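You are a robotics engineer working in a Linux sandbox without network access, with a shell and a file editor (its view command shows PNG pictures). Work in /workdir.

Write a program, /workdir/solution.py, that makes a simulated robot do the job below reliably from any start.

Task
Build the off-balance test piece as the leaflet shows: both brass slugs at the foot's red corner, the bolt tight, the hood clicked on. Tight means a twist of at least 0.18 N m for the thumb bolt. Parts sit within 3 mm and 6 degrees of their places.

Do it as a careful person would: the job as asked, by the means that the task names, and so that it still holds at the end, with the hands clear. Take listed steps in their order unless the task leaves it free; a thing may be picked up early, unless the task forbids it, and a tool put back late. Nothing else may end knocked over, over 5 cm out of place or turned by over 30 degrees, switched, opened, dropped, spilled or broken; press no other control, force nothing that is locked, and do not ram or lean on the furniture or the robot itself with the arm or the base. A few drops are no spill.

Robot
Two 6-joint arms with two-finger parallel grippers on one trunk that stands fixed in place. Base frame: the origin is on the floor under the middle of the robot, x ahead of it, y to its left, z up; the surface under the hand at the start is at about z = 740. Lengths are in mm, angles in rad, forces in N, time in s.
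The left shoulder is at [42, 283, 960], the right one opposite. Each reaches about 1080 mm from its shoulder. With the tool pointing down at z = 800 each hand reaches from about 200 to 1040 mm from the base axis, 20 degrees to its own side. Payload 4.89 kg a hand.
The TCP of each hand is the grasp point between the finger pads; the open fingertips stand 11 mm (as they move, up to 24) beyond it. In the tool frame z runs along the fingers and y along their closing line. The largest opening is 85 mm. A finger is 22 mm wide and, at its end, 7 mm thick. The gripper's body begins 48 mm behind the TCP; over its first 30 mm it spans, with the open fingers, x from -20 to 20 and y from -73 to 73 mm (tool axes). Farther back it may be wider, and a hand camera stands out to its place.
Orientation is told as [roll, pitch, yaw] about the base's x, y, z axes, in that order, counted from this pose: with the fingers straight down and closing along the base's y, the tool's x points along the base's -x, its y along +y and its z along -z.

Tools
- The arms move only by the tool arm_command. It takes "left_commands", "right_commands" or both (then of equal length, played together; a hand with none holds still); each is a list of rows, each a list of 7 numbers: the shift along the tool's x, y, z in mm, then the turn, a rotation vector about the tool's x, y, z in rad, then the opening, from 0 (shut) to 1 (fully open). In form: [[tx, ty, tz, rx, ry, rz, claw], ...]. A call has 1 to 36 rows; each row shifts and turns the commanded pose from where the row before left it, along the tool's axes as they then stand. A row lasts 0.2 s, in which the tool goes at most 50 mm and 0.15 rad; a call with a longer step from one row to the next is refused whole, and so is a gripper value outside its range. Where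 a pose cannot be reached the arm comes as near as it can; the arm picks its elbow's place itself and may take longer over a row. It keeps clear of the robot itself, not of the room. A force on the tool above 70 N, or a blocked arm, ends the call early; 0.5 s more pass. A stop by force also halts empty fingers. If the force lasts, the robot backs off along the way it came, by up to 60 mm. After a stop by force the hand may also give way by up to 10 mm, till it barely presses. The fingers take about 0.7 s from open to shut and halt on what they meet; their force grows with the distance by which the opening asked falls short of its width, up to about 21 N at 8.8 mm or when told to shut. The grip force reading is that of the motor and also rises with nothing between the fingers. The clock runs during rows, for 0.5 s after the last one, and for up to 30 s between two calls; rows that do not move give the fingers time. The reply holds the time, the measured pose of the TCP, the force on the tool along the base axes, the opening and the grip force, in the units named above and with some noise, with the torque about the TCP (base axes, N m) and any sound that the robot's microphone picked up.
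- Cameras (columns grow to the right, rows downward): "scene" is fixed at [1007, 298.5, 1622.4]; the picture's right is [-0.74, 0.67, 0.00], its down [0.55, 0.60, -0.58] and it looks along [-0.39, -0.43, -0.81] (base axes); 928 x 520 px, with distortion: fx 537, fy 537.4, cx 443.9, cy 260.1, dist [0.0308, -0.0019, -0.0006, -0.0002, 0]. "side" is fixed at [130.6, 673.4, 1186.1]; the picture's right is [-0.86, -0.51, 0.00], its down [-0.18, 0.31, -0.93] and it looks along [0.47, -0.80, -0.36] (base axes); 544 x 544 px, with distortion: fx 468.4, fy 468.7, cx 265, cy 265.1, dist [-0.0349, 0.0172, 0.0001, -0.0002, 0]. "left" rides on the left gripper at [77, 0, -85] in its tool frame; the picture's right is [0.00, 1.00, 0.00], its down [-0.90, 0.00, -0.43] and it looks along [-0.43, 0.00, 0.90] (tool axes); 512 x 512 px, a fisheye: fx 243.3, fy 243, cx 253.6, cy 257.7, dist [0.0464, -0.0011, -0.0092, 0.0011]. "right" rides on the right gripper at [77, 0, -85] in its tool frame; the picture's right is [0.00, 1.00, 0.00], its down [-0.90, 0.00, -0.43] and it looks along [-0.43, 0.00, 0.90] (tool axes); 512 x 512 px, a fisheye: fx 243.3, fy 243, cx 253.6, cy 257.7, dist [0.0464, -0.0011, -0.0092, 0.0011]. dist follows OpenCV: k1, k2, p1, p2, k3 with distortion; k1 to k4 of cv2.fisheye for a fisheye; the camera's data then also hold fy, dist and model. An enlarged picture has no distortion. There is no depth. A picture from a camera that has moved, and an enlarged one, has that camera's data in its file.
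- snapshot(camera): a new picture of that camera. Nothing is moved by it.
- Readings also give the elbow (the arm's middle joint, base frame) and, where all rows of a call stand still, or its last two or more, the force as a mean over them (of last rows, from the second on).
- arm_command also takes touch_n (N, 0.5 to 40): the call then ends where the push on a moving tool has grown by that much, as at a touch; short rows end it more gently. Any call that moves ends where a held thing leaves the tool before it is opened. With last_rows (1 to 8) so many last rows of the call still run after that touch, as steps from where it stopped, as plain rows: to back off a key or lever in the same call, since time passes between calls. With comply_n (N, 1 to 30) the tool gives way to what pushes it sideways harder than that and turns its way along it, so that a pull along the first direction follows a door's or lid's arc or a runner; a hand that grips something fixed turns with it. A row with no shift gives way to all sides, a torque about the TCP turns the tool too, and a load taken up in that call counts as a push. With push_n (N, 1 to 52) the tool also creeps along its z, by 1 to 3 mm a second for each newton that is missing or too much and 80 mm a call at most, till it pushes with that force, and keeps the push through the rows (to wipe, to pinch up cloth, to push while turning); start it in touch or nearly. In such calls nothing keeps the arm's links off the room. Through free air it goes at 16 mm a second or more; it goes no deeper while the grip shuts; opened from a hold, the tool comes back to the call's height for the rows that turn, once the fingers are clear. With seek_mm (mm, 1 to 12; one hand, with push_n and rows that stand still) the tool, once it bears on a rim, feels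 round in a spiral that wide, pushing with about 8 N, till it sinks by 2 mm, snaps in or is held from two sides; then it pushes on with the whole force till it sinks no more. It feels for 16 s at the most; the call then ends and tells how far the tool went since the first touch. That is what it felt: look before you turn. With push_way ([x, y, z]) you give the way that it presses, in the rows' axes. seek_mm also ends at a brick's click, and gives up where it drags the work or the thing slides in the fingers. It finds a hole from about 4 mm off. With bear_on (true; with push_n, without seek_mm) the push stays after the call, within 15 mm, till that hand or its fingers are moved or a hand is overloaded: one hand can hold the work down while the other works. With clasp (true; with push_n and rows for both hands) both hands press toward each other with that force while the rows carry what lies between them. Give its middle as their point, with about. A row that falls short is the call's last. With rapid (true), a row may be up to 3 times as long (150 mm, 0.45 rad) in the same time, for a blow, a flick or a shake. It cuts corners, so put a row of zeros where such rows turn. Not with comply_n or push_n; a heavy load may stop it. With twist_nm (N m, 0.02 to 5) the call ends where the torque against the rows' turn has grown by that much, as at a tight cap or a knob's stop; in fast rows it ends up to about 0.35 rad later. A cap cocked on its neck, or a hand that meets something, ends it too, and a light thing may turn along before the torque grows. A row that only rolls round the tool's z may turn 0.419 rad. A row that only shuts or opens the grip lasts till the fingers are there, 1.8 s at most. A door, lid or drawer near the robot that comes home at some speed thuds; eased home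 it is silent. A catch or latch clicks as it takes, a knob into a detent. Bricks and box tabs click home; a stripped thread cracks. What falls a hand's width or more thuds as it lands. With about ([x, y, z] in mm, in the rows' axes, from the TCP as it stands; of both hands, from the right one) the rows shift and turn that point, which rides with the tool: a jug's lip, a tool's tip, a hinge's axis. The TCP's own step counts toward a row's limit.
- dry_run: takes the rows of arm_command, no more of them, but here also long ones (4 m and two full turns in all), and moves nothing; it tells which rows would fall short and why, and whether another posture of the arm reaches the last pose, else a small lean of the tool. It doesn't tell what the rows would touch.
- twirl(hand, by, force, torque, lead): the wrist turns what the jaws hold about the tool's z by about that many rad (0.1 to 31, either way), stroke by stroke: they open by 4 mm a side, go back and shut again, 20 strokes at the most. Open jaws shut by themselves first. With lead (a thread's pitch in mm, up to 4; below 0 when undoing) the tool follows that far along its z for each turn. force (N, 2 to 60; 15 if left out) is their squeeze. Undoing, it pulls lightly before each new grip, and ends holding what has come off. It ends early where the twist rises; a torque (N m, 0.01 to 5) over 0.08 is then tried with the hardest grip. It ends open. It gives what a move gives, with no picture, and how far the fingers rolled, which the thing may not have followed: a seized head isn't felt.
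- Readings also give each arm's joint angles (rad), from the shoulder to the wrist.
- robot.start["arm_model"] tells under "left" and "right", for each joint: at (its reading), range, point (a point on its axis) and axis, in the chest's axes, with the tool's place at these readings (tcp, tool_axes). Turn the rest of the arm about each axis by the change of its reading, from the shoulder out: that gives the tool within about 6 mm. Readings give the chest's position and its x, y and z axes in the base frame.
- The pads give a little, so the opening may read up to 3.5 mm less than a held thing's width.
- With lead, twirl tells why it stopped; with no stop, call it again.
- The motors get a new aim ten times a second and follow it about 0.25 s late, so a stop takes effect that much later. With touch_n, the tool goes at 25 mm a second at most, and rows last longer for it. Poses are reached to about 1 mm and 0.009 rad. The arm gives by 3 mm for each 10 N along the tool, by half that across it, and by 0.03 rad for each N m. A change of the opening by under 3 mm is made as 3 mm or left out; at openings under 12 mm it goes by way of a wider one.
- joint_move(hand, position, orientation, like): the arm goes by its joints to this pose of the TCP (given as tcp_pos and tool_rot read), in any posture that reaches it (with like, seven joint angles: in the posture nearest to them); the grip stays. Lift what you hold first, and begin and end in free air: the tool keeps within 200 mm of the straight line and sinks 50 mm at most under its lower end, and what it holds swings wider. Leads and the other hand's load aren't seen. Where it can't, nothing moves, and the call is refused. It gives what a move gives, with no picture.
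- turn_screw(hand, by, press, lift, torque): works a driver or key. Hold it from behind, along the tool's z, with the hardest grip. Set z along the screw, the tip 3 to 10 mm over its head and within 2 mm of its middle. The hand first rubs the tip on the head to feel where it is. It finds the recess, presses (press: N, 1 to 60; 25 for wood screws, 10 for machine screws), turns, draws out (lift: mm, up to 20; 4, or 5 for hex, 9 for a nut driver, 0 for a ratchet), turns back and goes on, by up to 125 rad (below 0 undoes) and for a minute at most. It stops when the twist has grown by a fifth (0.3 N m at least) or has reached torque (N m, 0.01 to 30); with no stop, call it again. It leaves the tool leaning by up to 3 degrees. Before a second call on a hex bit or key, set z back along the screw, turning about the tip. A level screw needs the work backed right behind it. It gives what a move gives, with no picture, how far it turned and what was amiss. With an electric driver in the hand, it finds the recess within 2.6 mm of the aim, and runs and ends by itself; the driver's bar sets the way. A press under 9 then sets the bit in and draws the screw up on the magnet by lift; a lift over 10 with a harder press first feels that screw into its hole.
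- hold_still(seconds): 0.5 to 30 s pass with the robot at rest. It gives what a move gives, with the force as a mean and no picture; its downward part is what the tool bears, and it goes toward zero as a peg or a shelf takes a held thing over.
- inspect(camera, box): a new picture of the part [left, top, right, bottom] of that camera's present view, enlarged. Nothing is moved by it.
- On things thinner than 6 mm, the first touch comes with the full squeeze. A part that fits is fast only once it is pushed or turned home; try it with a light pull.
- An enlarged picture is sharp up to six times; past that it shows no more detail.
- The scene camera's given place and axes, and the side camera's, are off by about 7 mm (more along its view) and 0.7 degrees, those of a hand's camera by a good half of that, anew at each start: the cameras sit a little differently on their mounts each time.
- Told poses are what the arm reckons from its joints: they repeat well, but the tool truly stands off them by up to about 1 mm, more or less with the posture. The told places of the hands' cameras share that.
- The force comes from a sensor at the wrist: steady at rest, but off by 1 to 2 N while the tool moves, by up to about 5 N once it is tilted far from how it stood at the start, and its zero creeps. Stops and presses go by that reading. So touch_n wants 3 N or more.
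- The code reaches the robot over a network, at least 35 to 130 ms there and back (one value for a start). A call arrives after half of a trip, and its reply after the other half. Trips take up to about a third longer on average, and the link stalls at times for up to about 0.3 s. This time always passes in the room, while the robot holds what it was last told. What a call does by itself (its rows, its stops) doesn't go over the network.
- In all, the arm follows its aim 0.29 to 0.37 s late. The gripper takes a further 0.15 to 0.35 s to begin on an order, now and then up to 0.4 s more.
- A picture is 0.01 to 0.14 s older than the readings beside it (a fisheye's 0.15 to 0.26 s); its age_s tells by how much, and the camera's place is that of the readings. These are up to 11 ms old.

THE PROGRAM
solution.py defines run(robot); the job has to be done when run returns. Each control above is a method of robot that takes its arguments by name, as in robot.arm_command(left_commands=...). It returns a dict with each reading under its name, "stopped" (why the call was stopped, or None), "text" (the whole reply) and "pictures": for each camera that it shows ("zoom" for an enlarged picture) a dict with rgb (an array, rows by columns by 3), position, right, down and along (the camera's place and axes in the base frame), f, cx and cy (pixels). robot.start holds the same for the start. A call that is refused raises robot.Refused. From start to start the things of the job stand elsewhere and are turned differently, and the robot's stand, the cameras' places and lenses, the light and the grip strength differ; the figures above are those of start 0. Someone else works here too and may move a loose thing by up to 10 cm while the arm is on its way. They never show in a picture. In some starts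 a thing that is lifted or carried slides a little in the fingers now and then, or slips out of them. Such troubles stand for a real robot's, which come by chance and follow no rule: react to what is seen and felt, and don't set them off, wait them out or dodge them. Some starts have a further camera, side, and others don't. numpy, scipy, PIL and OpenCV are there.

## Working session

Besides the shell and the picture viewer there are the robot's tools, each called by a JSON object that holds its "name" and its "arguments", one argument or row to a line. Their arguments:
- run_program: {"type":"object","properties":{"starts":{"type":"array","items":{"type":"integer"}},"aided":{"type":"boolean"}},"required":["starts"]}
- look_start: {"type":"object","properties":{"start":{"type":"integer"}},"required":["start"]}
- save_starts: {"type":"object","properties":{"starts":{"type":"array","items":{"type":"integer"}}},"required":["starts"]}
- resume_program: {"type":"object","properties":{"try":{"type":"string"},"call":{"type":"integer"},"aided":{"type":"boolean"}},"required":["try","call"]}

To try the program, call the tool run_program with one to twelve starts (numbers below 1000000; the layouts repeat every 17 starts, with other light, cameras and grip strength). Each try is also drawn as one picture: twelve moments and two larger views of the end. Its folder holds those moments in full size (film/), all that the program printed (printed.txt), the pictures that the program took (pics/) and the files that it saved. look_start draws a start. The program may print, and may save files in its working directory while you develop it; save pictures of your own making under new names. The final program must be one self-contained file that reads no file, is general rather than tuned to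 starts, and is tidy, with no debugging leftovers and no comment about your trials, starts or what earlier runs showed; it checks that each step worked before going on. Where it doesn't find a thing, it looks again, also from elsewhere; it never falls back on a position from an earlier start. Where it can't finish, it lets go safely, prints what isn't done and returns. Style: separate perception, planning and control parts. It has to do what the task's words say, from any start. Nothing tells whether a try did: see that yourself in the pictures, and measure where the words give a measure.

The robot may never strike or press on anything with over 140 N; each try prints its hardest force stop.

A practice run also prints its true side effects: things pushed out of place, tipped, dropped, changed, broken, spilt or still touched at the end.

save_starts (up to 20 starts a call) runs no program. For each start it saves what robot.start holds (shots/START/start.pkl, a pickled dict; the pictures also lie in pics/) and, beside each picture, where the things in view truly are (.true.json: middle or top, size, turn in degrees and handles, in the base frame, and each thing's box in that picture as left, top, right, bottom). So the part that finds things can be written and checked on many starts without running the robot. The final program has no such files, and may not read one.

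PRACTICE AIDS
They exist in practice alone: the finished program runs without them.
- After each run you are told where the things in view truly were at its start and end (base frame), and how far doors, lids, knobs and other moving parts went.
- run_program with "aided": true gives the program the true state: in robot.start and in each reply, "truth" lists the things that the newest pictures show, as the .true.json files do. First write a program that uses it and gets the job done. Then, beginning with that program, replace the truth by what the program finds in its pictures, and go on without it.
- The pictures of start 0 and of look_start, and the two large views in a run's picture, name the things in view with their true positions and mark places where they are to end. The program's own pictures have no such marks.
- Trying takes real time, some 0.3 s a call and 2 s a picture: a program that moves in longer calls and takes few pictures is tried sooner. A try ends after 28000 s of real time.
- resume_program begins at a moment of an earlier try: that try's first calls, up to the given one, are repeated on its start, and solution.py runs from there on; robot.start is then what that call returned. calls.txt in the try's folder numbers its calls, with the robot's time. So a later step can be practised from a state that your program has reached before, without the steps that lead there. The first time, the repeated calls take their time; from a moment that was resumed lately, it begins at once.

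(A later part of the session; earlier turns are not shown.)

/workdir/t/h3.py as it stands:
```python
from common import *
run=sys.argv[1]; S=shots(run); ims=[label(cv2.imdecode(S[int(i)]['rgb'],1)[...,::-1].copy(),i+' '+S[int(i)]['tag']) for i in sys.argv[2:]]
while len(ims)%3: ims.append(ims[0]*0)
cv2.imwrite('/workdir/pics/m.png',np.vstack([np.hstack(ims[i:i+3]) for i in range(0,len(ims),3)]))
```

{"name": "run_program", "arguments": {
  "starts": [34,39,41,42,43,44,45,47,48,49,50,52],
  "aided": true
}}

```text
start 34: the program ran to its end; ended at 949 s after 332 calls; force stops 0; side effects: none; picture: runs/014_start34/film.png
truly, at the start (base frame, mm): brass slug middle [552.0, 38.0, 756.0], turned -107.0 degrees; aluminium slug middle [512.0, 223.0, 756.0], turned -124.0 degrees; aluminium slug middle [731.0, 128.0, 756.0], turned -49.0 degrees; brass slug middle [713.0, 267.0, 756.0], turned 38.0 degrees; green plastic slug middle [535.0, 163.0, 756.0], turned -22.0 degrees; green plastic slug middle [672.0, 122.0, 756.0], turned -159.0 degrees; slug carrier middle [674.0, -174.0, 759.0], turned 22.0 degrees; slug keeper middle [807.0, 119.0, 750.0], turned -108.0 degrees; six-sided sleeve middle [824.0, -278.0, 781.0], turned 35.0 degrees; end plate middle [478.0, -205.0, 751.0], turned 163.0 degrees; thumb bolt middle [793.0, -42.0, 748.0], turned -54.0 degrees; marker hood middle [592.0, -71.0, 753.0], turned 166.0 degrees; test piece foot middle [645.0, 50.0, 762.0], turned -90.0 degrees; tennis ball middle [668.0, 444.0, 777.0], turned 110.0 degrees; small red dish middle [668.0, 444.0, 750.0], turned -70.0 degrees
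truly, at the end (base frame, mm): brass slug middle [645.0, 35.0, 776.0], turned 178.0 degrees; aluminium slug middle [632.0, 58.0, 776.0], turned -123.0 degrees; aluminium slug middle [658.0, 58.0, 776.0], turned 11.0 degrees; brass slug middle [645.0, 35.0, 813.0], turned -40.0 degrees; green plastic slug middle [658.0, 58.0, 813.0], turned -39.0 degrees; green plastic slug middle [632.0, 58.0, 813.0], turned 140.0 degrees; slug carrier middle [645.0, 50.0, 796.0], turned 29.0 degrees; slug keeper middle [645.0, 50.0, 824.0], turned -91.0 degrees; six-sided sleeve middle [645.0, 50.0, 799.0], turned -91.0 degrees; end plate middle [645.0, 50.0, 845.0], turned 148.0 degrees; thumb bolt middle [645.0, 50.0, 821.0], turned 173.0 degrees; marker hood middle [645.0, 50.0, 862.0], turned -92.0 degrees; tennis ball middle [668.0, 444.0, 777.0], turned 110.0 degrees; small red dish middle [668.0, 444.0, 750.0], turned -70.0 degrees
334 the sleeve is not in the fingers
498 the sleeve does not go into its place
550 the end plate is not in the fingers
599 the end plate is not in the fingers
636 the bolt is not where it was
948 The test piece is built.

start 39: the program ran to its end; ended at 586 s after 207 calls; force stops 0; side effects: none; picture: runs/014_start39/film.png
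truly, at the start (base frame, mm): brass slug middle [608.0, 67.0, 756.0], turned -55.0 degrees; aluminium slug middle [660.0, 307.0, 756.0], turned -92.0 degrees; aluminium slug middle [730.0, 200.0, 761.0], turned -90.0 degrees; brass slug middle [796.0, 140.0, 756.0], turned 48.0 degrees; green plastic slug middle [581.0, 160.0, 756.0], turned -16.0 degrees; green plastic slug middle [770.0, 65.0, 756.0], turned 134.0 degrees; slug carrier middle [773.0, -38.0, 759.0], turned 91.0 degrees; slug keeper middle [805.0, 276.0, 750.0], turned 64.0 degrees; six-sided sleeve middle [725.0, -343.0, 781.0], turned 67.0 degrees; end plate middle [902.0, -252.0, 751.0], turned -174.0 degrees; thumb bolt middle [743.0, -160.0, 748.0], turned 116.0 degrees; marker hood middle [531.0, -70.0, 753.0], turned -53.0 degrees; test piece foot middle [695.0, 0.0, 762.0], turned -90.0 degrees; tennis ball middle [736.0, 406.0, 777.0], turned 92.0 degrees; small red dish middle [736.0, 406.0, 750.0], turned -88.0 degrees
truly, at the end (base frame, mm): brass slug middle [695.0, -15.0, 813.0], turned -129.0 degrees; aluminium slug middle [708.0, 8.0, 776.0], turned -32.0 degrees; aluminium slug middle [682.0, 8.0, 776.0], turned -90.0 degrees; brass slug middle [695.0, -15.0, 776.0], turned -30.0 degrees; green plastic slug middle [682.0, 8.0, 813.0], turned -15.0 degrees; green plastic slug middle [708.0, 8.0, 813.0], turned 118.0 degrees; slug carrier middle [695.0, 0.0, 796.0], turned 150.0 degrees; slug keeper middle [695.0, 0.0, 824.0], turned 30.0 degrees; six-sided sleeve middle [695.0, 0.0, 799.0], turned 89.0 degrees; end plate middle [695.0, 0.0, 845.0], turned -151.0 degrees; thumb bolt middle [695.0, 0.0, 821.0], turned 172.0 degrees; marker hood middle [695.0, 0.0, 862.0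], turned -91.0 degrees; tennis ball middle [736.0, 406.0, 777.0], turned 92.0 degrees; small red dish middle [736.0, 406.0, 750.0], turned -88.0 degrees
191 the carrier is not where it was
586 The test piece is built.

start 41: the program ran to its end; ended at 632 s after 219 calls; force stops 0; side effects: none; picture: runs/014_start41/film.png
truly, at the start (base frame, mm): brass slug middle [558.0, 44.0, 756.0], turned -180.0 degrees; aluminium slug middle [475.0, 110.0, 756.0], turned 135.0 degrees; aluminium slug middle [839.0, -13.0, 756.0], turned -130.0 degrees; brass slug middle [773.0, 77.0, 756.0], turned -48.0 degrees; green plastic slug middle [630.0, 100.0, 761.0], turned -90.0 degrees; green plastic slug middle [717.0, 50.0, 756.0], turned 38.0 degrees; slug carrier middle [750.0, -110.0, 759.0], turned -37.0 degrees; slug keeper middle [753.0, -13.0, 750.0], turned -103.0 degrees; six-sided sleeve middle [582.0, -445.0, 781.0], turned -137.0 degrees; end plate middle [542.0, -111.0, 751.0], turned -108.0 degrees; thumb bolt middle [665.0, -236.0, 748.0], turned 150.0 degrees; marker hood middle [419.0, -262.0, 753.0], turned -173.0 degrees; test piece foot middle [645.0, -100.0, 762.0], turned -90.0 degrees; tennis ball middle [762.0, 245.0, 777.0], turned 93.0 degrees; small red dish middle [762.0, 245.0, 750.0], turned -87.0 degrees; test piece leaflet middle [1046.0, -134.0, 873.0], turned -87.0 degrees
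truly, at the end (base frame, mm): brass slug middle [645.0, -115.0, 813.0], turned -93.0 degrees; aluminium slug middle [659.0, -92.0, 776.0], turned 179.0 degrees; aluminium slug middle [632.0, -92.0, 776.0], turned -118.0 degrees; brass slug middle [645.0, -115.0, 776.0], turned -141.0 degrees; green plastic slug middle [632.0, -92.0, 813.0], turned -106.0 degrees; green plastic slug middle [658.0, -92.0, 813.0], turned 82.0 degrees; slug carrier middle [645.0, -100.0, 796.0], turned -90.0 degrees; slug keeper middle [645.0, -100.0, 824.0], turned -90.0 degrees; six-sided sleeve middle [645.0, -100.0, 799.0], turned -91.0 degrees; end plate middle [645.0, -100.0, 845.0], turned -92.0 degrees; thumb bolt middle [645.0, -100.0, 821.0], turned 147.0 degrees; marker hood middle [645.0, -100.0, 862.0], turned -92.0 degrees
632 The test piece is built.

start 42: the program ran to its end; ended at 581 s after 216 calls; force stops 0; side effects: none; picture: runs/014_start42/film.png
truly, at the start (base frame, mm): brass slug middle [461.0, -36.0, 756.0], turned 84.0 degrees; aluminium slug middle [376.0, 117.0, 756.0], turned 65.0 degrees; aluminium slug middle [630.0, 200.0, 761.0], turned -90.0 degrees; brass slug middle [630.0, 250.0, 761.0], turned -90.0 degrees; green plastic slug middle [580.0, 200.0, 761.0], turned -90.0 degrees; green plastic slug middle [731.0, 34.0, 756.0], turned -29.0 degrees; slug carrier middle [740.0, 283.0, 759.0], turned 37.0 degrees; slug keeper middle [747.0, 171.0, 750.0], turned 163.0 degrees; six-sided sleeve middle [729.0, -378.0, 781.0], turned -64.0 degrees; end plate middle [798.0, -4.0, 751.0], turned -20.0 degrees; thumb bolt middle [817.0, -243.0, 748.0], turned -49.0 degrees; marker hood middle [377.0, -162.0, 753.0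], turned -42.0 degrees; test piece foot middle [595.0, 0.0, 762.0], turned -90.0 degrees; tennis ball middle [459.0, 349.0, 777.0], turned 70.0 degrees; small red dish middle [459.0, 349.0, 750.0], turned -110.0 degrees
truly, at the end (base frame, mm): brass slug middle [595.0, -15.0, 813.0], turned 8.0 degrees; aluminium slug middle [582.0, 8.0, 776.0], turned 65.0 degrees; aluminium slug middle [608.0, 8.0, 776.0], turned -46.0 degrees; brass slug middle [595.0, -15.0, 776.0], turned -151.0 degrees; green plastic slug middle [582.0, 8.0, 813.0], turned -77.0 degrees; green plastic slug middle [609.0, 8.0, 813.0], turned -32.0 degrees; slug carrier middle [595.0, 0.0, 796.0], turned 30.0 degrees; slug keeper middle [595.0, 0.0, 824.0], turned 149.0 degrees; six-sided sleeve middle [595.0, 0.0, 799.0], turned -31.0 degrees; end plate middle [595.0, 0.0, 845.0], turned -31.0 degrees; thumb bolt middle [595.0, 0.0, 821.0], turned -79.0 degrees; marker hood middle [595.0, 0.0, 862.0], turned -91.0 degrees; tennis ball middle [459.0, 349.0, 777.0], turned 70.0 degrees; small red dish middle [459.0, 349.0, 750.0], turned -110.0 degrees
581 The test piece is built.

start 43: the program ran to its end; ended at 686 s after 236 calls; force stops 0; side effects: none; picture: runs/014_start43/film.png
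truly, at the start (base frame, mm): brass slug middle [562.0, -53.0, 756.0], turned 23.0 degrees; aluminium slug middle [510.0, 74.0, 756.0], turned -156.0 degrees; aluminium slug middle [680.0, 100.0, 761.0], turned -90.0 degrees; brass slug middle [680.0, 150.0, 761.0], turned -90.0 degrees; green plastic slug middle [565.0, 50.0, 756.0], turned -63.0 degrees; green plastic slug middle [602.0, -19.0, 756.0], turned -139.0 degrees; slug carrier middle [808.0, 6.0, 759.0], turned 2.0 degrees; slug keeper middle [856.0, 159.0, 750.0], turned 177.0 degrees; six-sided sleeve middle [890.0, -231.0, 781.0], turned -135.0 degrees; end plate middle [774.0, -92.0, 751.0], turned 139.0 degrees; thumb bolt middle [697.0, -282.0, 748.0], turned 110.0 degrees; marker hood middle [523.0, -424.0, 753.0], turned -179.0 degrees; tennis ball middle [525.0, 271.0, 777.0], turned 99.0 degrees; small red dish middle [525.0, 271.0, 750.0], turned -81.0 degrees; test piece foot middle [645.0, -100.0, 762.0], turned -90.0 degrees
truly, at the end (base frame, mm): brass slug middle [644.0, -115.0, 813.0], turned -21.0 degrees; aluminium slug middle [658.0, -92.0, 776.0], turned -144.0 degrees; aluminium slug middle [632.0, -92.0, 776.0], turned -105.0 degrees; brass slug middle [645.0, -115.0, 776.0], turned 179.0 degrees; green plastic slug middle [632.0, -92.0, 813.0], turned -60.0 degrees; green plastic slug middle [658.0, -93.0, 813.0], turned -155.0 degrees; slug carrier middle [645.0, -100.0, 796.0], turned 29.0 degrees; slug keeper middle [645.0, -100.0, 824.0], turned 149.0 degrees; six-sided sleeve middle [645.0, -100.0, 799.0], turned -91.0 degrees; end plate middle [645.0, -100.0, 845.0], turned -151.0 degrees; thumb bolt middle [645.0, -100.0, 821.0], turned 135.0 degrees; marker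 hood middle [645.0, -100.0, 862.0], turned -91.0 degrees; tennis ball middle [525.0, 271.0, 777.0], turned 99.0 degrees; small red dish middle [525.0, 271.0, 750.0], turned -81.0 degrees
198 the brass slug is not in the fingers
686 The test piece is built.

start 44: the program ran to its end; ended at 736 s after 253 calls; force stops 0; side effects: none; picture: runs/014_start44/film.png
truly, at the start (base frame, mm): brass slug middle [689.0, -82.0, 756.0], turned -56.0 degrees; aluminium slug middle [602.0, 119.0, 756.0], turned 129.0 degrees; aluminium slug middle [730.0, 50.0, 761.0], turned -90.0 degrees; brass slug middle [754.0, 127.0, 756.0], turned -101.0 degrees; green plastic slug middle [626.0, 28.0, 756.0], turned 60.0 degrees; green plastic slug middle [816.0, -105.0, 756.0], turned 94.0 degrees; slug carrier middle [777.0, -246.0, 759.0], turned -132.0 degrees; slug keeper middle [822.0, 74.0, 750.0], turned -131.0 degrees; six-sided sleeve middle [683.0, -550.0, 781.0], turned -7.0 degrees; end plate middle [680.0, -329.0, 751.0], turned -115.0 degrees; thumb bolt middle [763.0, -384.0, 748.0], turned -94.0 degrees; marker hood middle [636.0, -437.0, 753.0], turned 13.0 degrees; tennis ball middle [640.0, 219.0, 777.0], turned 91.0 degrees; small red dish middle [640.0, 219.0, 750.0], turned -89.0 degrees; test piece foot middle [695.0, -150.0, 762.0], turned -90.0 degrees
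truly, at the end (base frame, mm): brass slug middle [695.0, -165.0, 776.0], turned -10.0 degrees; aluminium slug middle [709.0, -142.0, 776.0], turned 127.0 degrees; aluminium slug middle [682.0, -142.0, 776.0], turned -91.0 degrees; brass slug middle [695.0, -165.0, 813.0], turned -67.0 degrees; green plastic slug middle [709.0, -142.0, 813.0], turned 104.0 degrees; green plastic slug middle [682.0, -142.0, 813.0], turned 95.0 degrees; slug carrier middle [695.0, -150.0, 796.0], turned 149.0 degrees; slug keeper middle [695.0, -150.0, 824.0], turned 149.0 degrees; six-sided sleeve middle [695.0, -150.0, 799.0], turned 29.0 degrees; end plate middle [695.0, -150.0, 845.0], turned -92.0 degrees; thumb bolt middle [695.0, -150.0, 821.0], turned 148.0 degrees; marker hood middle [695.0, -150.0, 862.0], turned -92.0 degrees
191 the brass slug is not in the fingers
393 the end plate is not where it was
460 the bolt is not in the fingers
492 the bolt is not where it was
736 The test piece is built.

start 45: the program ran to its end; ended at 1171 s after 353 calls; force stops 0; side effects: none; picture: runs/014_start45/film.png
truly, at the start (base frame, mm): brass slug middle [436.0, 33.0, 756.0], turned -159.0 degrees; aluminium slug middle [600.0, 236.0, 756.0], turned -47.0 degrees; aluminium slug middle [726.0, 47.0, 756.0], turned -28.0 degrees; brass slug middle [788.0, 196.0, 756.0], turned 116.0 degrees; green plastic slug middle [630.0, 200.0, 761.0], turned -90.0 degrees; green plastic slug middle [813.0, 75.0, 756.0], turned 156.0 degrees; slug carrier middle [803.0, 302.0, 759.0], turned -53.0 degrees; slug keeper middle [875.0, 66.0, 750.0], turned 68.0 degrees; six-sided sleeve middle [684.0, -216.0, 781.0], turned -132.0 degrees; end plate middle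 [657.0, -112.0, 751.0], turned -142.0 degrees; thumb bolt middle [799.0, -26.0, 748.0], turned 22.0 degrees; marker hood middle [720.0, -314.0, 753.0], turned 177.0 degrees; tennis ball middle [589.0, 372.0, 777.0], turned 77.0 degrees; small red dish middle [589.0, 372.0, 750.0], turned -103.0 degrees; test piece foot middle [645.0, 0.0, 762.0], turned -90.0 degrees
truly, at the end (base frame, mm): brass slug middle [645.0, -15.0, 813.0], turned 126.0 degrees; aluminium slug middle [659.0, 7.0, 776.0], turned -3.0 degrees; aluminium slug middle [632.0, 8.0, 776.0], turned -27.0 degrees; brass slug middle [645.0, -15.0, 776.0], turned 53.0 degrees; green plastic slug middle [632.0, 8.0, 813.0], turned 149.0 degrees; green plastic slug middle [659.0, 7.0, 813.0], turned 154.0 degrees; slug carrier middle [645.0, 0.0, 796.0], turned -91.0 degrees; slug keeper middle [645.0, 0.0, 824.0], turned 29.0 degrees; six-sided sleeve middle [645.0, 0.0, 799.0], turned -91.0 degrees; end plate middle [645.0, 0.0, 845.0], turned -152.0 degrees; thumb bolt middle [645.0, 0.0, 821.0], turned -9.0 degrees; marker hood middle [459.0, -71.0, 768.0], turned -114.0 degrees; tennis ball middle [589.0, 372.0, 777.0], turned 77.0 degrees; small red dish middle [589.0, 372.0, 750.0], turned -103.0 degrees
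242 the green slug is not in the fingers
456 the bolt is not in the fingers
531 the bolt is not in the fingers
758 the hood is not in the fingers
864 the hood looks different each time
906 the hood looks different each time
949 the hood looks different each time
992 the hood looks different each time
1033 the hood looks different each time
1076 the hood looks different each time
1119 the hood looks different each time
1162 the hood looks different each time
1162 Stopped: the hood could not be put in.
1171 Not done: hood clicked on.

start 47: the program ran to its end; ended at 608 s after 213 calls; force stops 0; side effects: none; picture: runs/014_start47/film.png
truly, at the start (base frame, mm): brass slug middle [439.0, 1.0, 756.0], turned -108.0 degrees; aluminium slug middle [498.0, 114.0, 756.0], turned 177.0 degrees; aluminium slug middle [630.0, 150.0, 761.0], turned -90.0 degrees; brass slug middle [746.0, 81.0, 756.0], turned 168.0 degrees; green plastic slug middle [580.0, 150.0, 761.0], turned -90.0 degrees; green plastic slug middle [495.0, 25.0, 756.0], turned -172.0 degrees; slug carrier middle [468.0, -80.0, 759.0], turned 70.0 degrees; slug keeper middle [691.0, -3.0, 750.0], turned 81.0 degrees; six-sided sleeve middle [754.0, -99.0, 781.0], turned -140.0 degrees; end plate middle [560.0, -218.0, 751.0], turned 65.0 degrees; thumb bolt middle [651.0, -301.0, 748.0], turned -122.0 degrees; marker hood middle [509.0, -351.0, 753.0], turned 178.0 degrees; tennis ball middle [672.0, 310.0, 777.0], turned 72.0 degrees; test piece foot middle [595.0, -50.0, 762.0], turned -90.0 degrees; small red dish middle [672.0, 310.0, 750.0], turned -108.0 degrees; test piece leaflet middle [978.0, -57.0, 873.0], turned -96.0 degrees
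truly, at the end (base frame, mm): brass slug middle [595.0, -65.0, 813.0], turned -34.0 degrees; aluminium slug middle [609.0, -42.0, 776.0], turned -139.0 degrees; aluminium slug middle [582.0, -42.0, 776.0], turned -77.0 degrees; brass slug middle [595.0, -65.0, 776.0], turned 78.0 degrees; green plastic slug middle [582.0, -42.0, 813.0], turned -106.0 degrees; green plastic slug middle [608.0, -42.0, 813.0], turned -113.0 degrees; slug carrier middle [595.0, -50.0, 796.0], turned 29.0 degrees; slug keeper middle [595.0, -50.0, 824.0], turned 29.0 degrees; six-sided sleeve middle [595.0, -50.0, 799.0], turned -151.0 degrees; end plate middle [595.0, -50.0, 845.0], turned 88.0 degrees; thumb bolt middle [595.0, -50.0, 821.0], turned 171.0 degrees; marker hood middle [595.0, -50.0, 862.0], turned -92.0 degrees; tennis ball middle [672.0, 310.0, 777.0], turned 72.0 degrees; small red dish middle [672.0, 310.0, 750.0], turned -108.0 degrees
608 The test piece is built.

start 48: the program ran to its end; ended at 800 s after 314 calls; force stops 0; side effects: none; picture: runs/014_start48/film.png
truly, at the start (base frame, mm): brass slug middle [651.0, -11.0, 756.0], turned 154.0 degrees; aluminium slug middle [490.0, 140.0, 756.0], turned 41.0 degrees; aluminium slug middle [730.0, 50.0, 761.0], turned -90.0 degrees; brass slug middle [848.0, 112.0, 756.0], turned -134.0 degrees; green plastic slug middle [546.0, 2.0, 756.0], turned -160.0 degrees; green plastic slug middle [730.0, 0.0, 761.0], turned -90.0 degrees; slug carrier middle [842.0, -48.0, 759.0], turned 46.0 degrees; slug keeper middle [941.0, -33.0, 750.0], turned 86.0 degrees; six-sided sleeve middle [769.0, -413.0, 781.0], turned -133.0 degrees; end plate middle [808.0, -156.0, 751.0], turned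 134.0 degrees; thumb bolt middle [918.0, -339.0, 748.0], turned 35.0 degrees; marker hood middle [612.0, -379.0, 753.0], turned 37.0 degrees; tennis ball middle [805.0, 205.0, 777.0], turned 82.0 degrees; test piece foot middle [695.0, -150.0, 762.0], turned -90.0 degrees; small red dish middle [805.0, 205.0, 750.0], turned -98.0 degrees
truly, at the end (base frame, mm): brass slug middle [694.0, -165.0, 813.0], turned -133.0 degrees; aluminium slug middle [708.0, -143.0, 776.0], turned 57.0 degrees; aluminium slug middle [682.0, -142.0, 776.0], turned -91.0 degrees; brass slug middle [695.0, -165.0, 776.0], turned 162.0 degrees; green plastic slug middle [708.0, -143.0, 813.0], turned -175.0 degrees; green plastic slug middle [682.0, -142.0, 813.0], turned -93.0 degrees; slug carrier middle [695.0, -150.0, 796.0], turned 149.0 degrees; slug keeper middle [695.0, -150.0, 824.0], turned 29.0 degrees; six-sided sleeve middle [695.0, -150.0, 799.0], turned -91.0 degrees; end plate middle [695.0, -150.0, 845.0], turned -151.0 degrees; thumb bolt middle [695.0, -150.0, 821.0], turned 147.0 degrees; marker hood middle [695.0, -150.0, 862.0], turned -92.0 degrees
571 the bolt does not go into its place
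800 The test piece is built.

start 49: the program did not end by itself; ended at 97 s after 49 calls; force stops 0; side effects: none; picture: runs/014_start49/film.png
truly, at the start (base frame, mm): brass slug middle [407.0, 101.0, 756.0], turned -137.0 degrees; aluminium slug middle [445.0, 155.0, 756.0], turned 170.0 degrees; aluminium slug middle [630.0, 200.0, 761.0], turned -90.0 degrees; brass slug middle [630.0, 250.0, 761.0], turned -90.0 degrees; green plastic slug middle [430.0, 198.0, 756.0], turned -127.0 degrees; green plastic slug middle [630.0, 150.0, 761.0], turned -90.0 degrees; slug carrier middle [647.0, -109.0, 759.0], turned 98.0 degrees; slug keeper middle [755.0, 110.0, 750.0], turned -155.0 degrees; six-sided sleeve middle [732.0, -423.0, 781.0], turned -5.0 degrees; end plate middle [494.0, -55.0, 751.0], turned 65.0 degrees; thumb bolt middle [559.0, -205.0, 748.0], turned -142.0 degrees; marker hood middle [453.0, -204.0, 753.0], turned -56.0 degrees; test piece foot middle [595.0, 0.0, 762.0], turned -90.0 degrees; tennis ball middle [596.0, 384.0, 777.0], turned 53.0 degrees; small red dish middle [596.0, 384.0, 750.0], turned -127.0 degrees; test piece leaflet middle [987.0, -37.0, 873.0], turned -92.0 degrees
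truly, at the end (base frame, mm): brass slug middle [407.0, 101.0, 756.0], turned -137.0 degrees; aluminium slug middle [445.0, 155.0, 756.0], turned 170.0 degrees; aluminium slug middle [630.0, 200.0, 761.0], turned -90.0 degrees; brass slug middle [630.0, 250.0, 761.0], turned -90.0 degrees; green plastic slug middle [430.0, 198.0, 756.0], turned -127.0 degrees; green plastic slug middle [630.0, 150.0, 761.0], turned -90.0 degrees; slug carrier middle [647.0, -109.0, 759.0], turned 98.0 degrees; slug keeper middle [755.0, 110.0, 750.0], turned -155.0 degrees; six-sided sleeve middle [732.0, -423.0, 781.0], turned -5.0 degrees; end plate middle [494.0, -55.0, 751.0], turned 65.0 degrees; thumb bolt middle [559.0, -205.0, 748.0], turned -142.0 degrees; marker hood middle [453.0, -204.0, 753.0], turned -56.0 degrees; test piece foot middle [595.0, 0.0, 762.0], turned -90.0 degrees; tennis ball middle [596.0, 384.0, 777.0], turned 53.0 degrees; test piece leaflet middle [987.0, -37.0, 873.0], turned -92.0 degrees; small red dish middle [596.0, 384.0, 750.0], turned -127.0 degrees

start 50: the program ran to its end; ended at 599 s after 211 calls; force stops 0; side effects: none; picture: runs/014_start50/film.png
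truly, at the start (base frame, mm): brass slug middle [575.0, -74.0, 756.0], turned -168.0 degrees; aluminium slug middle [674.0, 182.0, 756.0], turned 84.0 degrees; aluminium slug middle [889.0, 46.0, 756.0], turned 173.0 degrees; brass slug middle [870.0, 141.0, 756.0], turned 99.0 degrees; green plastic slug middle [612.0, 158.0, 756.0], turned 110.0 degrees; green plastic slug middle [829.0, 18.0, 756.0], turned -7.0 degrees; slug carrier middle [871.0, -46.0, 759.0], turned 21.0 degrees; slug keeper middle [589.0, 17.0, 750.0], turned 115.0 degrees; six-sided sleeve middle [800.0, -383.0, 781.0], turned -119.0 degrees; end plate middle [726.0, -269.0, 751.0], turned -22.0 degrees; thumb bolt middle [844.0, -145.0, 748.0], turned 96.0 degrees; marker hood middle [650.0, -353.0, 753.0], turned -4.0 degrees; tennis ball middle [565.0, 245.0, 777.0], turned 90.0 degrees; small red dish middle [565.0, 245.0, 750.0], turned -90.0 degrees; test piece foot middle [695.0, -100.0, 762.0], turned -90.0 degrees
truly, at the end (base frame, mm): brass slug middle [695.0, -115.0, 776.0], turned -78.0 degrees; aluminium slug middle [709.0, -92.0, 776.0], turned 128.0 degrees; aluminium slug middle [682.0, -92.0, 776.0], turned -173.0 degrees; brass slug middle [695.0, -115.0, 813.0], turned 22.0 degrees; green plastic slug middle [709.0, -92.0, 813.0], turned 93.0 degrees; green plastic slug middle [682.0, -92.0, 813.0], turned 5.0 degrees; slug carrier middle [695.0, -99.0, 796.0], turned 30.0 degrees; slug keeper middle [695.0, -99.0, 824.0], turned 150.0 degrees; six-sided sleeve middle [695.0, -100.0, 799.0], turned -91.0 degrees; end plate middle [695.0, -100.0, 845.0], turned -31.0 degrees; thumb bolt middle [695.0, -100.0, 821.0], turned 146.0 degrees; marker hood middle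 [695.0, -100.0, 862.0], turned -91.0 degrees; tennis ball middle [565.0, 245.0, 777.0], turned 90.0 degrees; small red dish middle [565.0, 245.0, 750.0], turned -90.0 degrees
599 The test piece is built.

start 52: the program ran to its end; ended at 619 s after 219 calls; force stops 0; side effects: none; picture: runs/014_start52/film.png
truly, at the start (base frame, mm): brass slug middle [580.0, 50.0, 761.0], turned -90.0 degrees; aluminium slug middle [512.0, 100.0, 756.0], turned -45.0 degrees; aluminium slug middle [630.0, 100.0, 761.0], turned -90.0 degrees; brass slug middle [549.0, 206.0, 756.0], turned -73.0 degrees; green plastic slug middle [580.0, 100.0, 761.0], turned -90.0 degrees; green plastic slug middle [683.0, 24.0, 756.0], turned 174.0 degrees; slug carrier middle [788.0, 120.0, 759.0], turned 52.0 degrees; slug keeper middle [769.0, 249.0, 750.0], turned 87.0 degrees; six-sided sleeve middle [600.0, -304.0, 781.0], turned -42.0 degrees; end plate middle [753.0, -19.0, 751.0], turned -168.0 degrees; thumb bolt middle [723.0, -352.0, 748.0], turned -62.0 degrees; marker hood middle [456.0, -364.0, 753.0], turned 153.0 degrees; tennis ball middle [658.0, 303.0, 777.0], turned 64.0 degrees; test piece foot middle [595.0, -100.0, 762.0], turned -90.0 degrees; small red dish middle [658.0, 303.0, 750.0], turned -116.0 degrees
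truly, at the end (base frame, mm): brass slug middle [595.0, -115.0, 776.0], turned -166.0 degrees; aluminium slug middle [608.0, -92.0, 776.0], turned -1.0 degrees; aluminium slug middle [582.0, -92.0, 776.0], turned -75.0 degrees; brass slug middle [595.0, -115.0, 813.0], turned -149.0 degrees; green plastic slug middle [582.0, -93.0, 813.0], turned -107.0 degrees; green plastic slug middle [608.0, -92.0, 813.0], turned -171.0 degrees; slug carrier middle [595.0, -100.0, 796.0], turned 31.0 degrees; slug keeper middle [595.0, -100.0, 824.0], turned 150.0 degrees; six-sided sleeve middle [595.0, -100.0, 799.0], turned -30.0 degrees; end plate middle [595.0, -100.0, 845.0], turned -150.0 degrees; thumb bolt middle [595.0, -100.0, 821.0], turned 154.0 degrees; marker hood middle [595.0, -100.0, 862.0], turned -90.0 degrees; tennis ball middle [658.0, 303.0, 777.0], turned 64.0 degrees; small red dish middle [658.0, 303.0, 750.0], turned -116.0 degrees
619 The test piece is built.
```

```bash
cd /workdir; ls -la runs/014_start49; cat runs/014_start49/printed.txt; tail -5 runs/014_start49/calls.txt; tail -8 runs/014_start49/log.txt; grep -E "FOOT|STOCK" -B1 runs/014_start50/log.txt | cut -c1-200 | head; grep -h FOOT runs/01[14]*/log.txt | cut -c1-8 | tr '\n' ' '
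```

```text
total 1304
drwxr-xr-x  4 agent agent    4096 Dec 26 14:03 .
drwxr-xr-x 49 agent agent    4096 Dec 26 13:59 ..
-rw-r--r--  1 agent agent     977 Jan  1  1970 calls.txt
drwxr-xr-x  2 agent agent    4096 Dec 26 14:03 film
-rw-r--r--  1 agent agent 1217977 Jan  1  1970 film.png
-rw-r--r--  1 agent agent    2562 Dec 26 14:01 log.txt
drwxr-xr-x  2 agent agent    4096 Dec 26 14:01 pics
-rw-r--r--  1 agent agent       0 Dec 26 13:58 printed.txt
-rw-r--r--  1 agent agent   88528 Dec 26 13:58 solution.py
45 87.7 s inspect
46 92.0 s arm_command
47 92.2 s inspect
48 96.5 s arm_command
49 96.6 s inspect
  83.4     l 19  [581.6  -1.5 962.9] F [-0.1, 0.7, 0.0] Tz 0.04 w 85.1  
  83.4   shot 18 survey
  87.6     l 16  [591.4 -12.8 870. ] F [0.3, 0.4, 0.2] Tz 0.01 w 85.1  
  87.6   shot 19 survey
  92.0     l 17  [520.9  -0.7 881.3] F [1.1, -0.2, 0.0] Tz 0.02 w 85.1  
  92.0   shot 20 survey
  96.5     l 17  [591.4   9.1 870.2] F [-0.3, -0.1, 0.2] Tz -0.01 w 85.1  
  96.5   shot 21 survey
  88.4   shot 20 survey
  88.4 STOCK missing [] alu[889  46 756]0 alu[674 182 756]0 gre[829  18 756]0 gre[612 158 756]0 bra[870 142 756]0 bra[576 -74 756]0 bol[ 843 -146  749]84 end[ 725 -270  750]0 kee[589  17 749]0 hoo[ 65
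  88.4 FOOT [695.5 -99.7 746.   -0.   -0.  -90. ] [ 2.1  7.1  6.5 -0.1  0.4 -0.  -0.7  0.3 -1. ] [ 1.5  3.2  7.5  0.1  0.1 -0.1  0.7 -0.3  0.7]
  91.7 F   91.8 F   96.0 F   93.9 F   93.3 F   92.8 F   98.5 F   93.9 F   97.6 F   90.7 F   93.7 F   91.0 F   94.8 F   94.5 F   90.6 F   88.4 F   92.6 F 
```

```bash
cd /workdir && awk '/STEP hood/{f=1} f' runs/014_start45/log.txt | grep -vE "^ *[0-9.]+     [lr] " | head -50 | cut -c1-200
```

```text
 739.8 ==== STEP hood
 739.8 PLAN hood [ 719.9 -314.1  753.5] right final w 56 tilts 0 0 q7 [-1.2 65. ]
 749.4   shot 75 look_closely
 749.4 REFINE hood 0.76 [ 0.1 -0.   0.   0.  -0.   0.6] tilt 0.0
 749.4 TRUE [ 720.2 -313.8  753.5] [([720.0, -314.0, 753.0], 177.0, 0)]
 749.4 PLAN hood [ 720.2 -313.8  753.5] right final w 56 tilts 0 0 q7 [-1.1 65. ]
 757.9 !! the hood is not in the fingers
 769.2   shot 76 look_round
 774.6   shot 77 look_round
 780.0   shot 78 look_round
 780.0 STOCK missing [] hoo[596 -68 760]165
 780.0 PLAN hood [595.8 -68.4 760.3] right table [471.7 -76.8 768. ] w 64.66323014923807 tilts 39 60 q7 [-22.3 -22.7]
 804.8   shot 79 look_closely
 804.8 REFINE hood 0.38 [-1.3 -0.7 -0.   0.  -0.  -0.6] tilt 165.0
 804.8 TRUE [589.3 -68.7 760.3] [([593.0, -67.0, 758.0], -148.0, 171)]
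 804.8 PLAN hood [589.3 -68.7 760.3] right table [471.7 -76.8 768. ] w 64.66323014923807 tilts 39 60 q7 [-23.  -22.7]
 819.7   shot 80 hover
 819.7 INHAND hood [-1.5 -0.   5.  -0.   2.2 -0. ] edges 0.41
 819.7 GOAL [ 0.  0.  0. -0.  0.  0.]
 823.3 LOWER True [-0.6 -0.6  0.2 -0.3 -0.2 -0.2]
 825.9 PLAN hood [460. -70. 768.] right table [460. -70. 740.] w 64.66323014923807 tilts 45 45 q7 [-70.  -14.2]
 835.3   shot 81 look_closely
 835.3 REFINE hood 0.47 [-23.6  10.4   0.   63.1 142.4 -89.9] tilt 90.0
 835.3 TRUE [459.2 -70.9 768. ] [([459.0, -71.0, 768.0], -114.0, 90)]
 835.3 PLAN hood [459.2 -70.9 768. ] right table [460. -70. 740.] w 64.66323014923807 tilts 60 30 q7 [-19.5   3.9]
 844.8   shot 82 look_closely
 844.8 REFINE hood 0.74 [ 23.8 -10.4  -0.    0.   -0.  179.9] tilt 90.0
 844.8 TRUE [458.6 -71.  768. ] [([459.0, -71.0, 768.0], -114.0, 90)]
 844.8 PLAN hood [458.6 -71.  768. ] right table [460. -70. 740.] w 64.66323014923807 tilts 45 45 q7 [-61.2 -14.2]
 854.2   shot 83 look_closely
 854.2 REFINE hood 0.52 [ -23.5   10.4    0.    -0.     0.  -179.6] tilt 90.0
 854.2 TRUE [458.9 -71.  768. ] [([459.0, -71.0, 768.0], -114.0, 90)]
 854.2 PLAN hood [458.9 -71.  768. ] right table [460. -70. 740.] w 64.66323014923807 tilts 60 30 q7 [-19.5   3.9]
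 863.7   shot 84 look_closely
 863.7 REFINE hood 0.77 [  23.7  -10.4   -0.   -62.9 -142.6   90. ] tilt 90.0
 863.7 TRUE [458.8 -71.1 768. ] [([459.0, -71.0, 768.0], -114.0, 90)]
 863.7 PLAN hood [458.8 -71.1 768. ] right table [460. -70. 740.] w 64.66323014923807 tilts 45 45 q7 [-61.1 -14.2]
 863.7 !! the hood looks different each time
 863.7 PLAN hood [458.8 -71.1 768. ] right table [460. -70. 740.] w 64.66323014923807 tilts 45 45 q7 [-61.1 -14.2]
 877.5   shot 85 look_closely
 877.5 REFINE hood 0.51 [ -23.6   10.4   -0.   -36.5  -82.1 -155.7] tilt 90.0
 877.5 TRUE [458.7 -70.7 768. ] [([459.0, -71.0, 768.0], -114.0, 90)]
 877.5 PLAN hood [458.7 -70.7 768. ] right table [460. -70. 740.] w 64.66323014923807 tilts 60 30 q7 [-19.6   3.9]
 887.0   shot 86 look_closely
 887.0 REFINE hood 0.75 [  23.7  -10.5   -0.    -0.     0.  -180. ] tilt 90.0
 887.0 TRUE [458.7 -71.1 768. ] [([459.0, -71.0, 768.0], -114.0, 90)]
 887.0 PLAN hood [458.7 -71.1 768. ] right table [460. -70. 740.] w 64.66323014923807 tilts 45 45 q7 [-61.2 -14.2]
 896.4   shot 87 look_closely
 896.4 REFINE hood 0.54 [ -23.5   10.4    0.    36.5   82.1 -155.5] tilt 90.0
 896.4 TRUE [459.  -70.9 768. ] [([459.0, -71.0, 768.0], -114.0, 90)]
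```

```bash
cd /workdir && free -m; nproc; cat /sys/fs/cgroup/memory.max /sys/fs/cgroup/memory.peak /sys/fs/cgroup/memory.events 2>&1; dmesg 2>&1 | tail -5; ls runs/014_start49/pics | head -8; ls runs/014_start49/pics | wc -l; cat runs/014_start49/pics/$(ls runs/014_start49/pics | grep json | tail -1) | head -c 900; echo; cat t/a3.py; ls -la --time-style=full-iso runs/014_start*/solution.py | cut -c30-; df -h /workdir | tail -1
```

```text
               total        used        free      shared  buff/cache   available
Mem:            3984         354        3448          13         404        3630
Swap:              0           0           0
2
cat: /sys/fs/cgroup/memory.max: No such file or directory
cat: /sys/fs/cgroup/memory.peak: No such file or directory
cat: /sys/fs/cgroup/memory.events: No such file or directory
bash: line 88: dmesg: command not found
000_left.json
000_left.png
000_right.json
000_right.png
000_scene.json
000_scene.png
000_side.json
000_side.png
52
{"position": [571.7, 83.4, 954.6], "right": [0.9653, 0.2611, -0.0055], "down": [0.2376, -0.8692, 0.4337], "along": [0.1084, -0.4199, -0.9011], "f": 981.4, "cx": 243.1, "cy": 272.0, "age_s": 0.261}
from common import *
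import lib
rows={}; orig=lib.search; last={}
def spy(shape,*a,**k):
    t=time.time(); r=orig(shape,*a,**k); last[shape]=(r,time.time()-t); return r
lib.search=spy
ims=[]; maps=[]
for d in RUNS[int(sys.argv[1]):int(sys.argv[2])]:
    S,M,V,f=loadcal(d); T=truths(S); V=[v for v in V if v.tag=='survey']; t0=time.time()
    b=Bench(); b.things=[Thing(NEST,search(NEST,V,patch(f[:3,3],1),(0,),Relief())[0][1],False),Thing(FOOT,f,False)]
    b.take_stock(V); dt=time.time()-t0
    for sh,t in T:
        if sh is not FOOT and not any(x.shape is sh and norm(x.middle-apply(t,sh.middle))<6 for x in b.things): print('MISSED',d[-2:],sh.name,t[:3,3])
    for sh in PARTS:
        for s,p in last[sh][0]:
            m=apply(p,sh.middle); e=min(norm(apply(t,sh.middle)-m) for k,t in T if k is sh)
            ok=not any(Thing(sh,p).overlaps(x) for x in b.things if x.shape is not sh and (x.loose or not x.shape.sockets or sh.folds))
            if e>14 and ok:
                rows.setdefault(sh.name+' false',[]).append((s,0))
                if s>.29 and len(ims)<24:
                    print('  false',d[-2:],sh.name,'%.2f'%s,m,'tilt %.0f'%(tilt_of(p)/DEG)); vs=([v for v in V if v.shows(m[None])[0]]*2)[:2]; ims+=[draw(v,[(sh,p)],3,(m,70)) for v in vs]
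        for x in b.things:
            if x.shape is sh:
                tt=min((t for k,t in T if k is sh),key=lambda t:norm(apply(t,sh.middle)-x.middle))
                if sh.folds and not sh.reversible and (tilt_of(x.pose)>.1 or abs(wrap(sh.folds*turn_of(inv(tt)@x.pose)[2]))/sh.folds>.1): print('  TURNED',d[-2:],sh.name)
                rows.setdefault(sh.name,[]).append((max(s for s,p in last[sh][0] if p is x.pose),norm(apply(tt,sh.middle)-x.middle)))
    h=b.skyline().heights; im=cv2.applyColorMap(np.uint8(((h-740)*2+(h>740)*40).clip(0,255)),cv2.COLORMAP_JET); im[(h<=740)&b.bare]=128; maps.append(im[::-1,::-1].copy())
    pickle.dump((b.bare,[(t.shape.name,t.pose,t.loose) for t in b.things]),open('t/bench%s.pkl'%d[-2:],'wb'))
print('time %.1f'%dt,{k.name[:6]:round(v[1],1) for k,v in last.items()})
for k,v in rows.items():
    v=np.array(v); print('%-22s n %3d score min %.2f med %.2f max %.2f  err med %.2f max %.2f'%(k,len(v),v[:,0].min(),np.median(v[:,0]),v[:,0].max(),np.median(v[:,1]),v[:,1].max()))
mont(maps,'pics/map%s.png'%sys.argv[1],3,600)
if ims: mont(ims,'pics/false%s.png'%sys.argv[1],8,210)
8 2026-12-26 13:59:15.987649147 +0000 runs/014_start34/solution.py
8 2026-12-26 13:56:56.118453923 +0000 runs/014_start39/solution.py
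8 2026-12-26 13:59:09.203013728 +0000 runs/014_start41/solution.py
8 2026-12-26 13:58:07.865146353 +0000 runs/014_start42/solution.py
8 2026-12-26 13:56:56.376660527 +0000 runs/014_start43/solution.py
8 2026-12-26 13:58:14.599504323 +0000 runs/014_start44/solution.py
8 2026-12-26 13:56:54.444380240 +0000 runs/014_start45/solution.py
8 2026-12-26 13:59:13.004167806 +0000 runs/014_start47/solution.py
8 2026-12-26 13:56:56.251298572 +0000 runs/014_start48/solution.py
8 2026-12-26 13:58:11.680723439 +0000 runs/014_start49/solution.py
8 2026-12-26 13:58:06.079397103 +0000 runs/014_start50/solution.py
8 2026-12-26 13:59:12.064442610 +0000 runs/014_start52/solution.py
/dev/vda        252G  3.5G   78G   5% /
```

```bash
cd /workdir/t && python h3.py 014_start45 77 79 80 81 82 83
```

```text
(no output)
```

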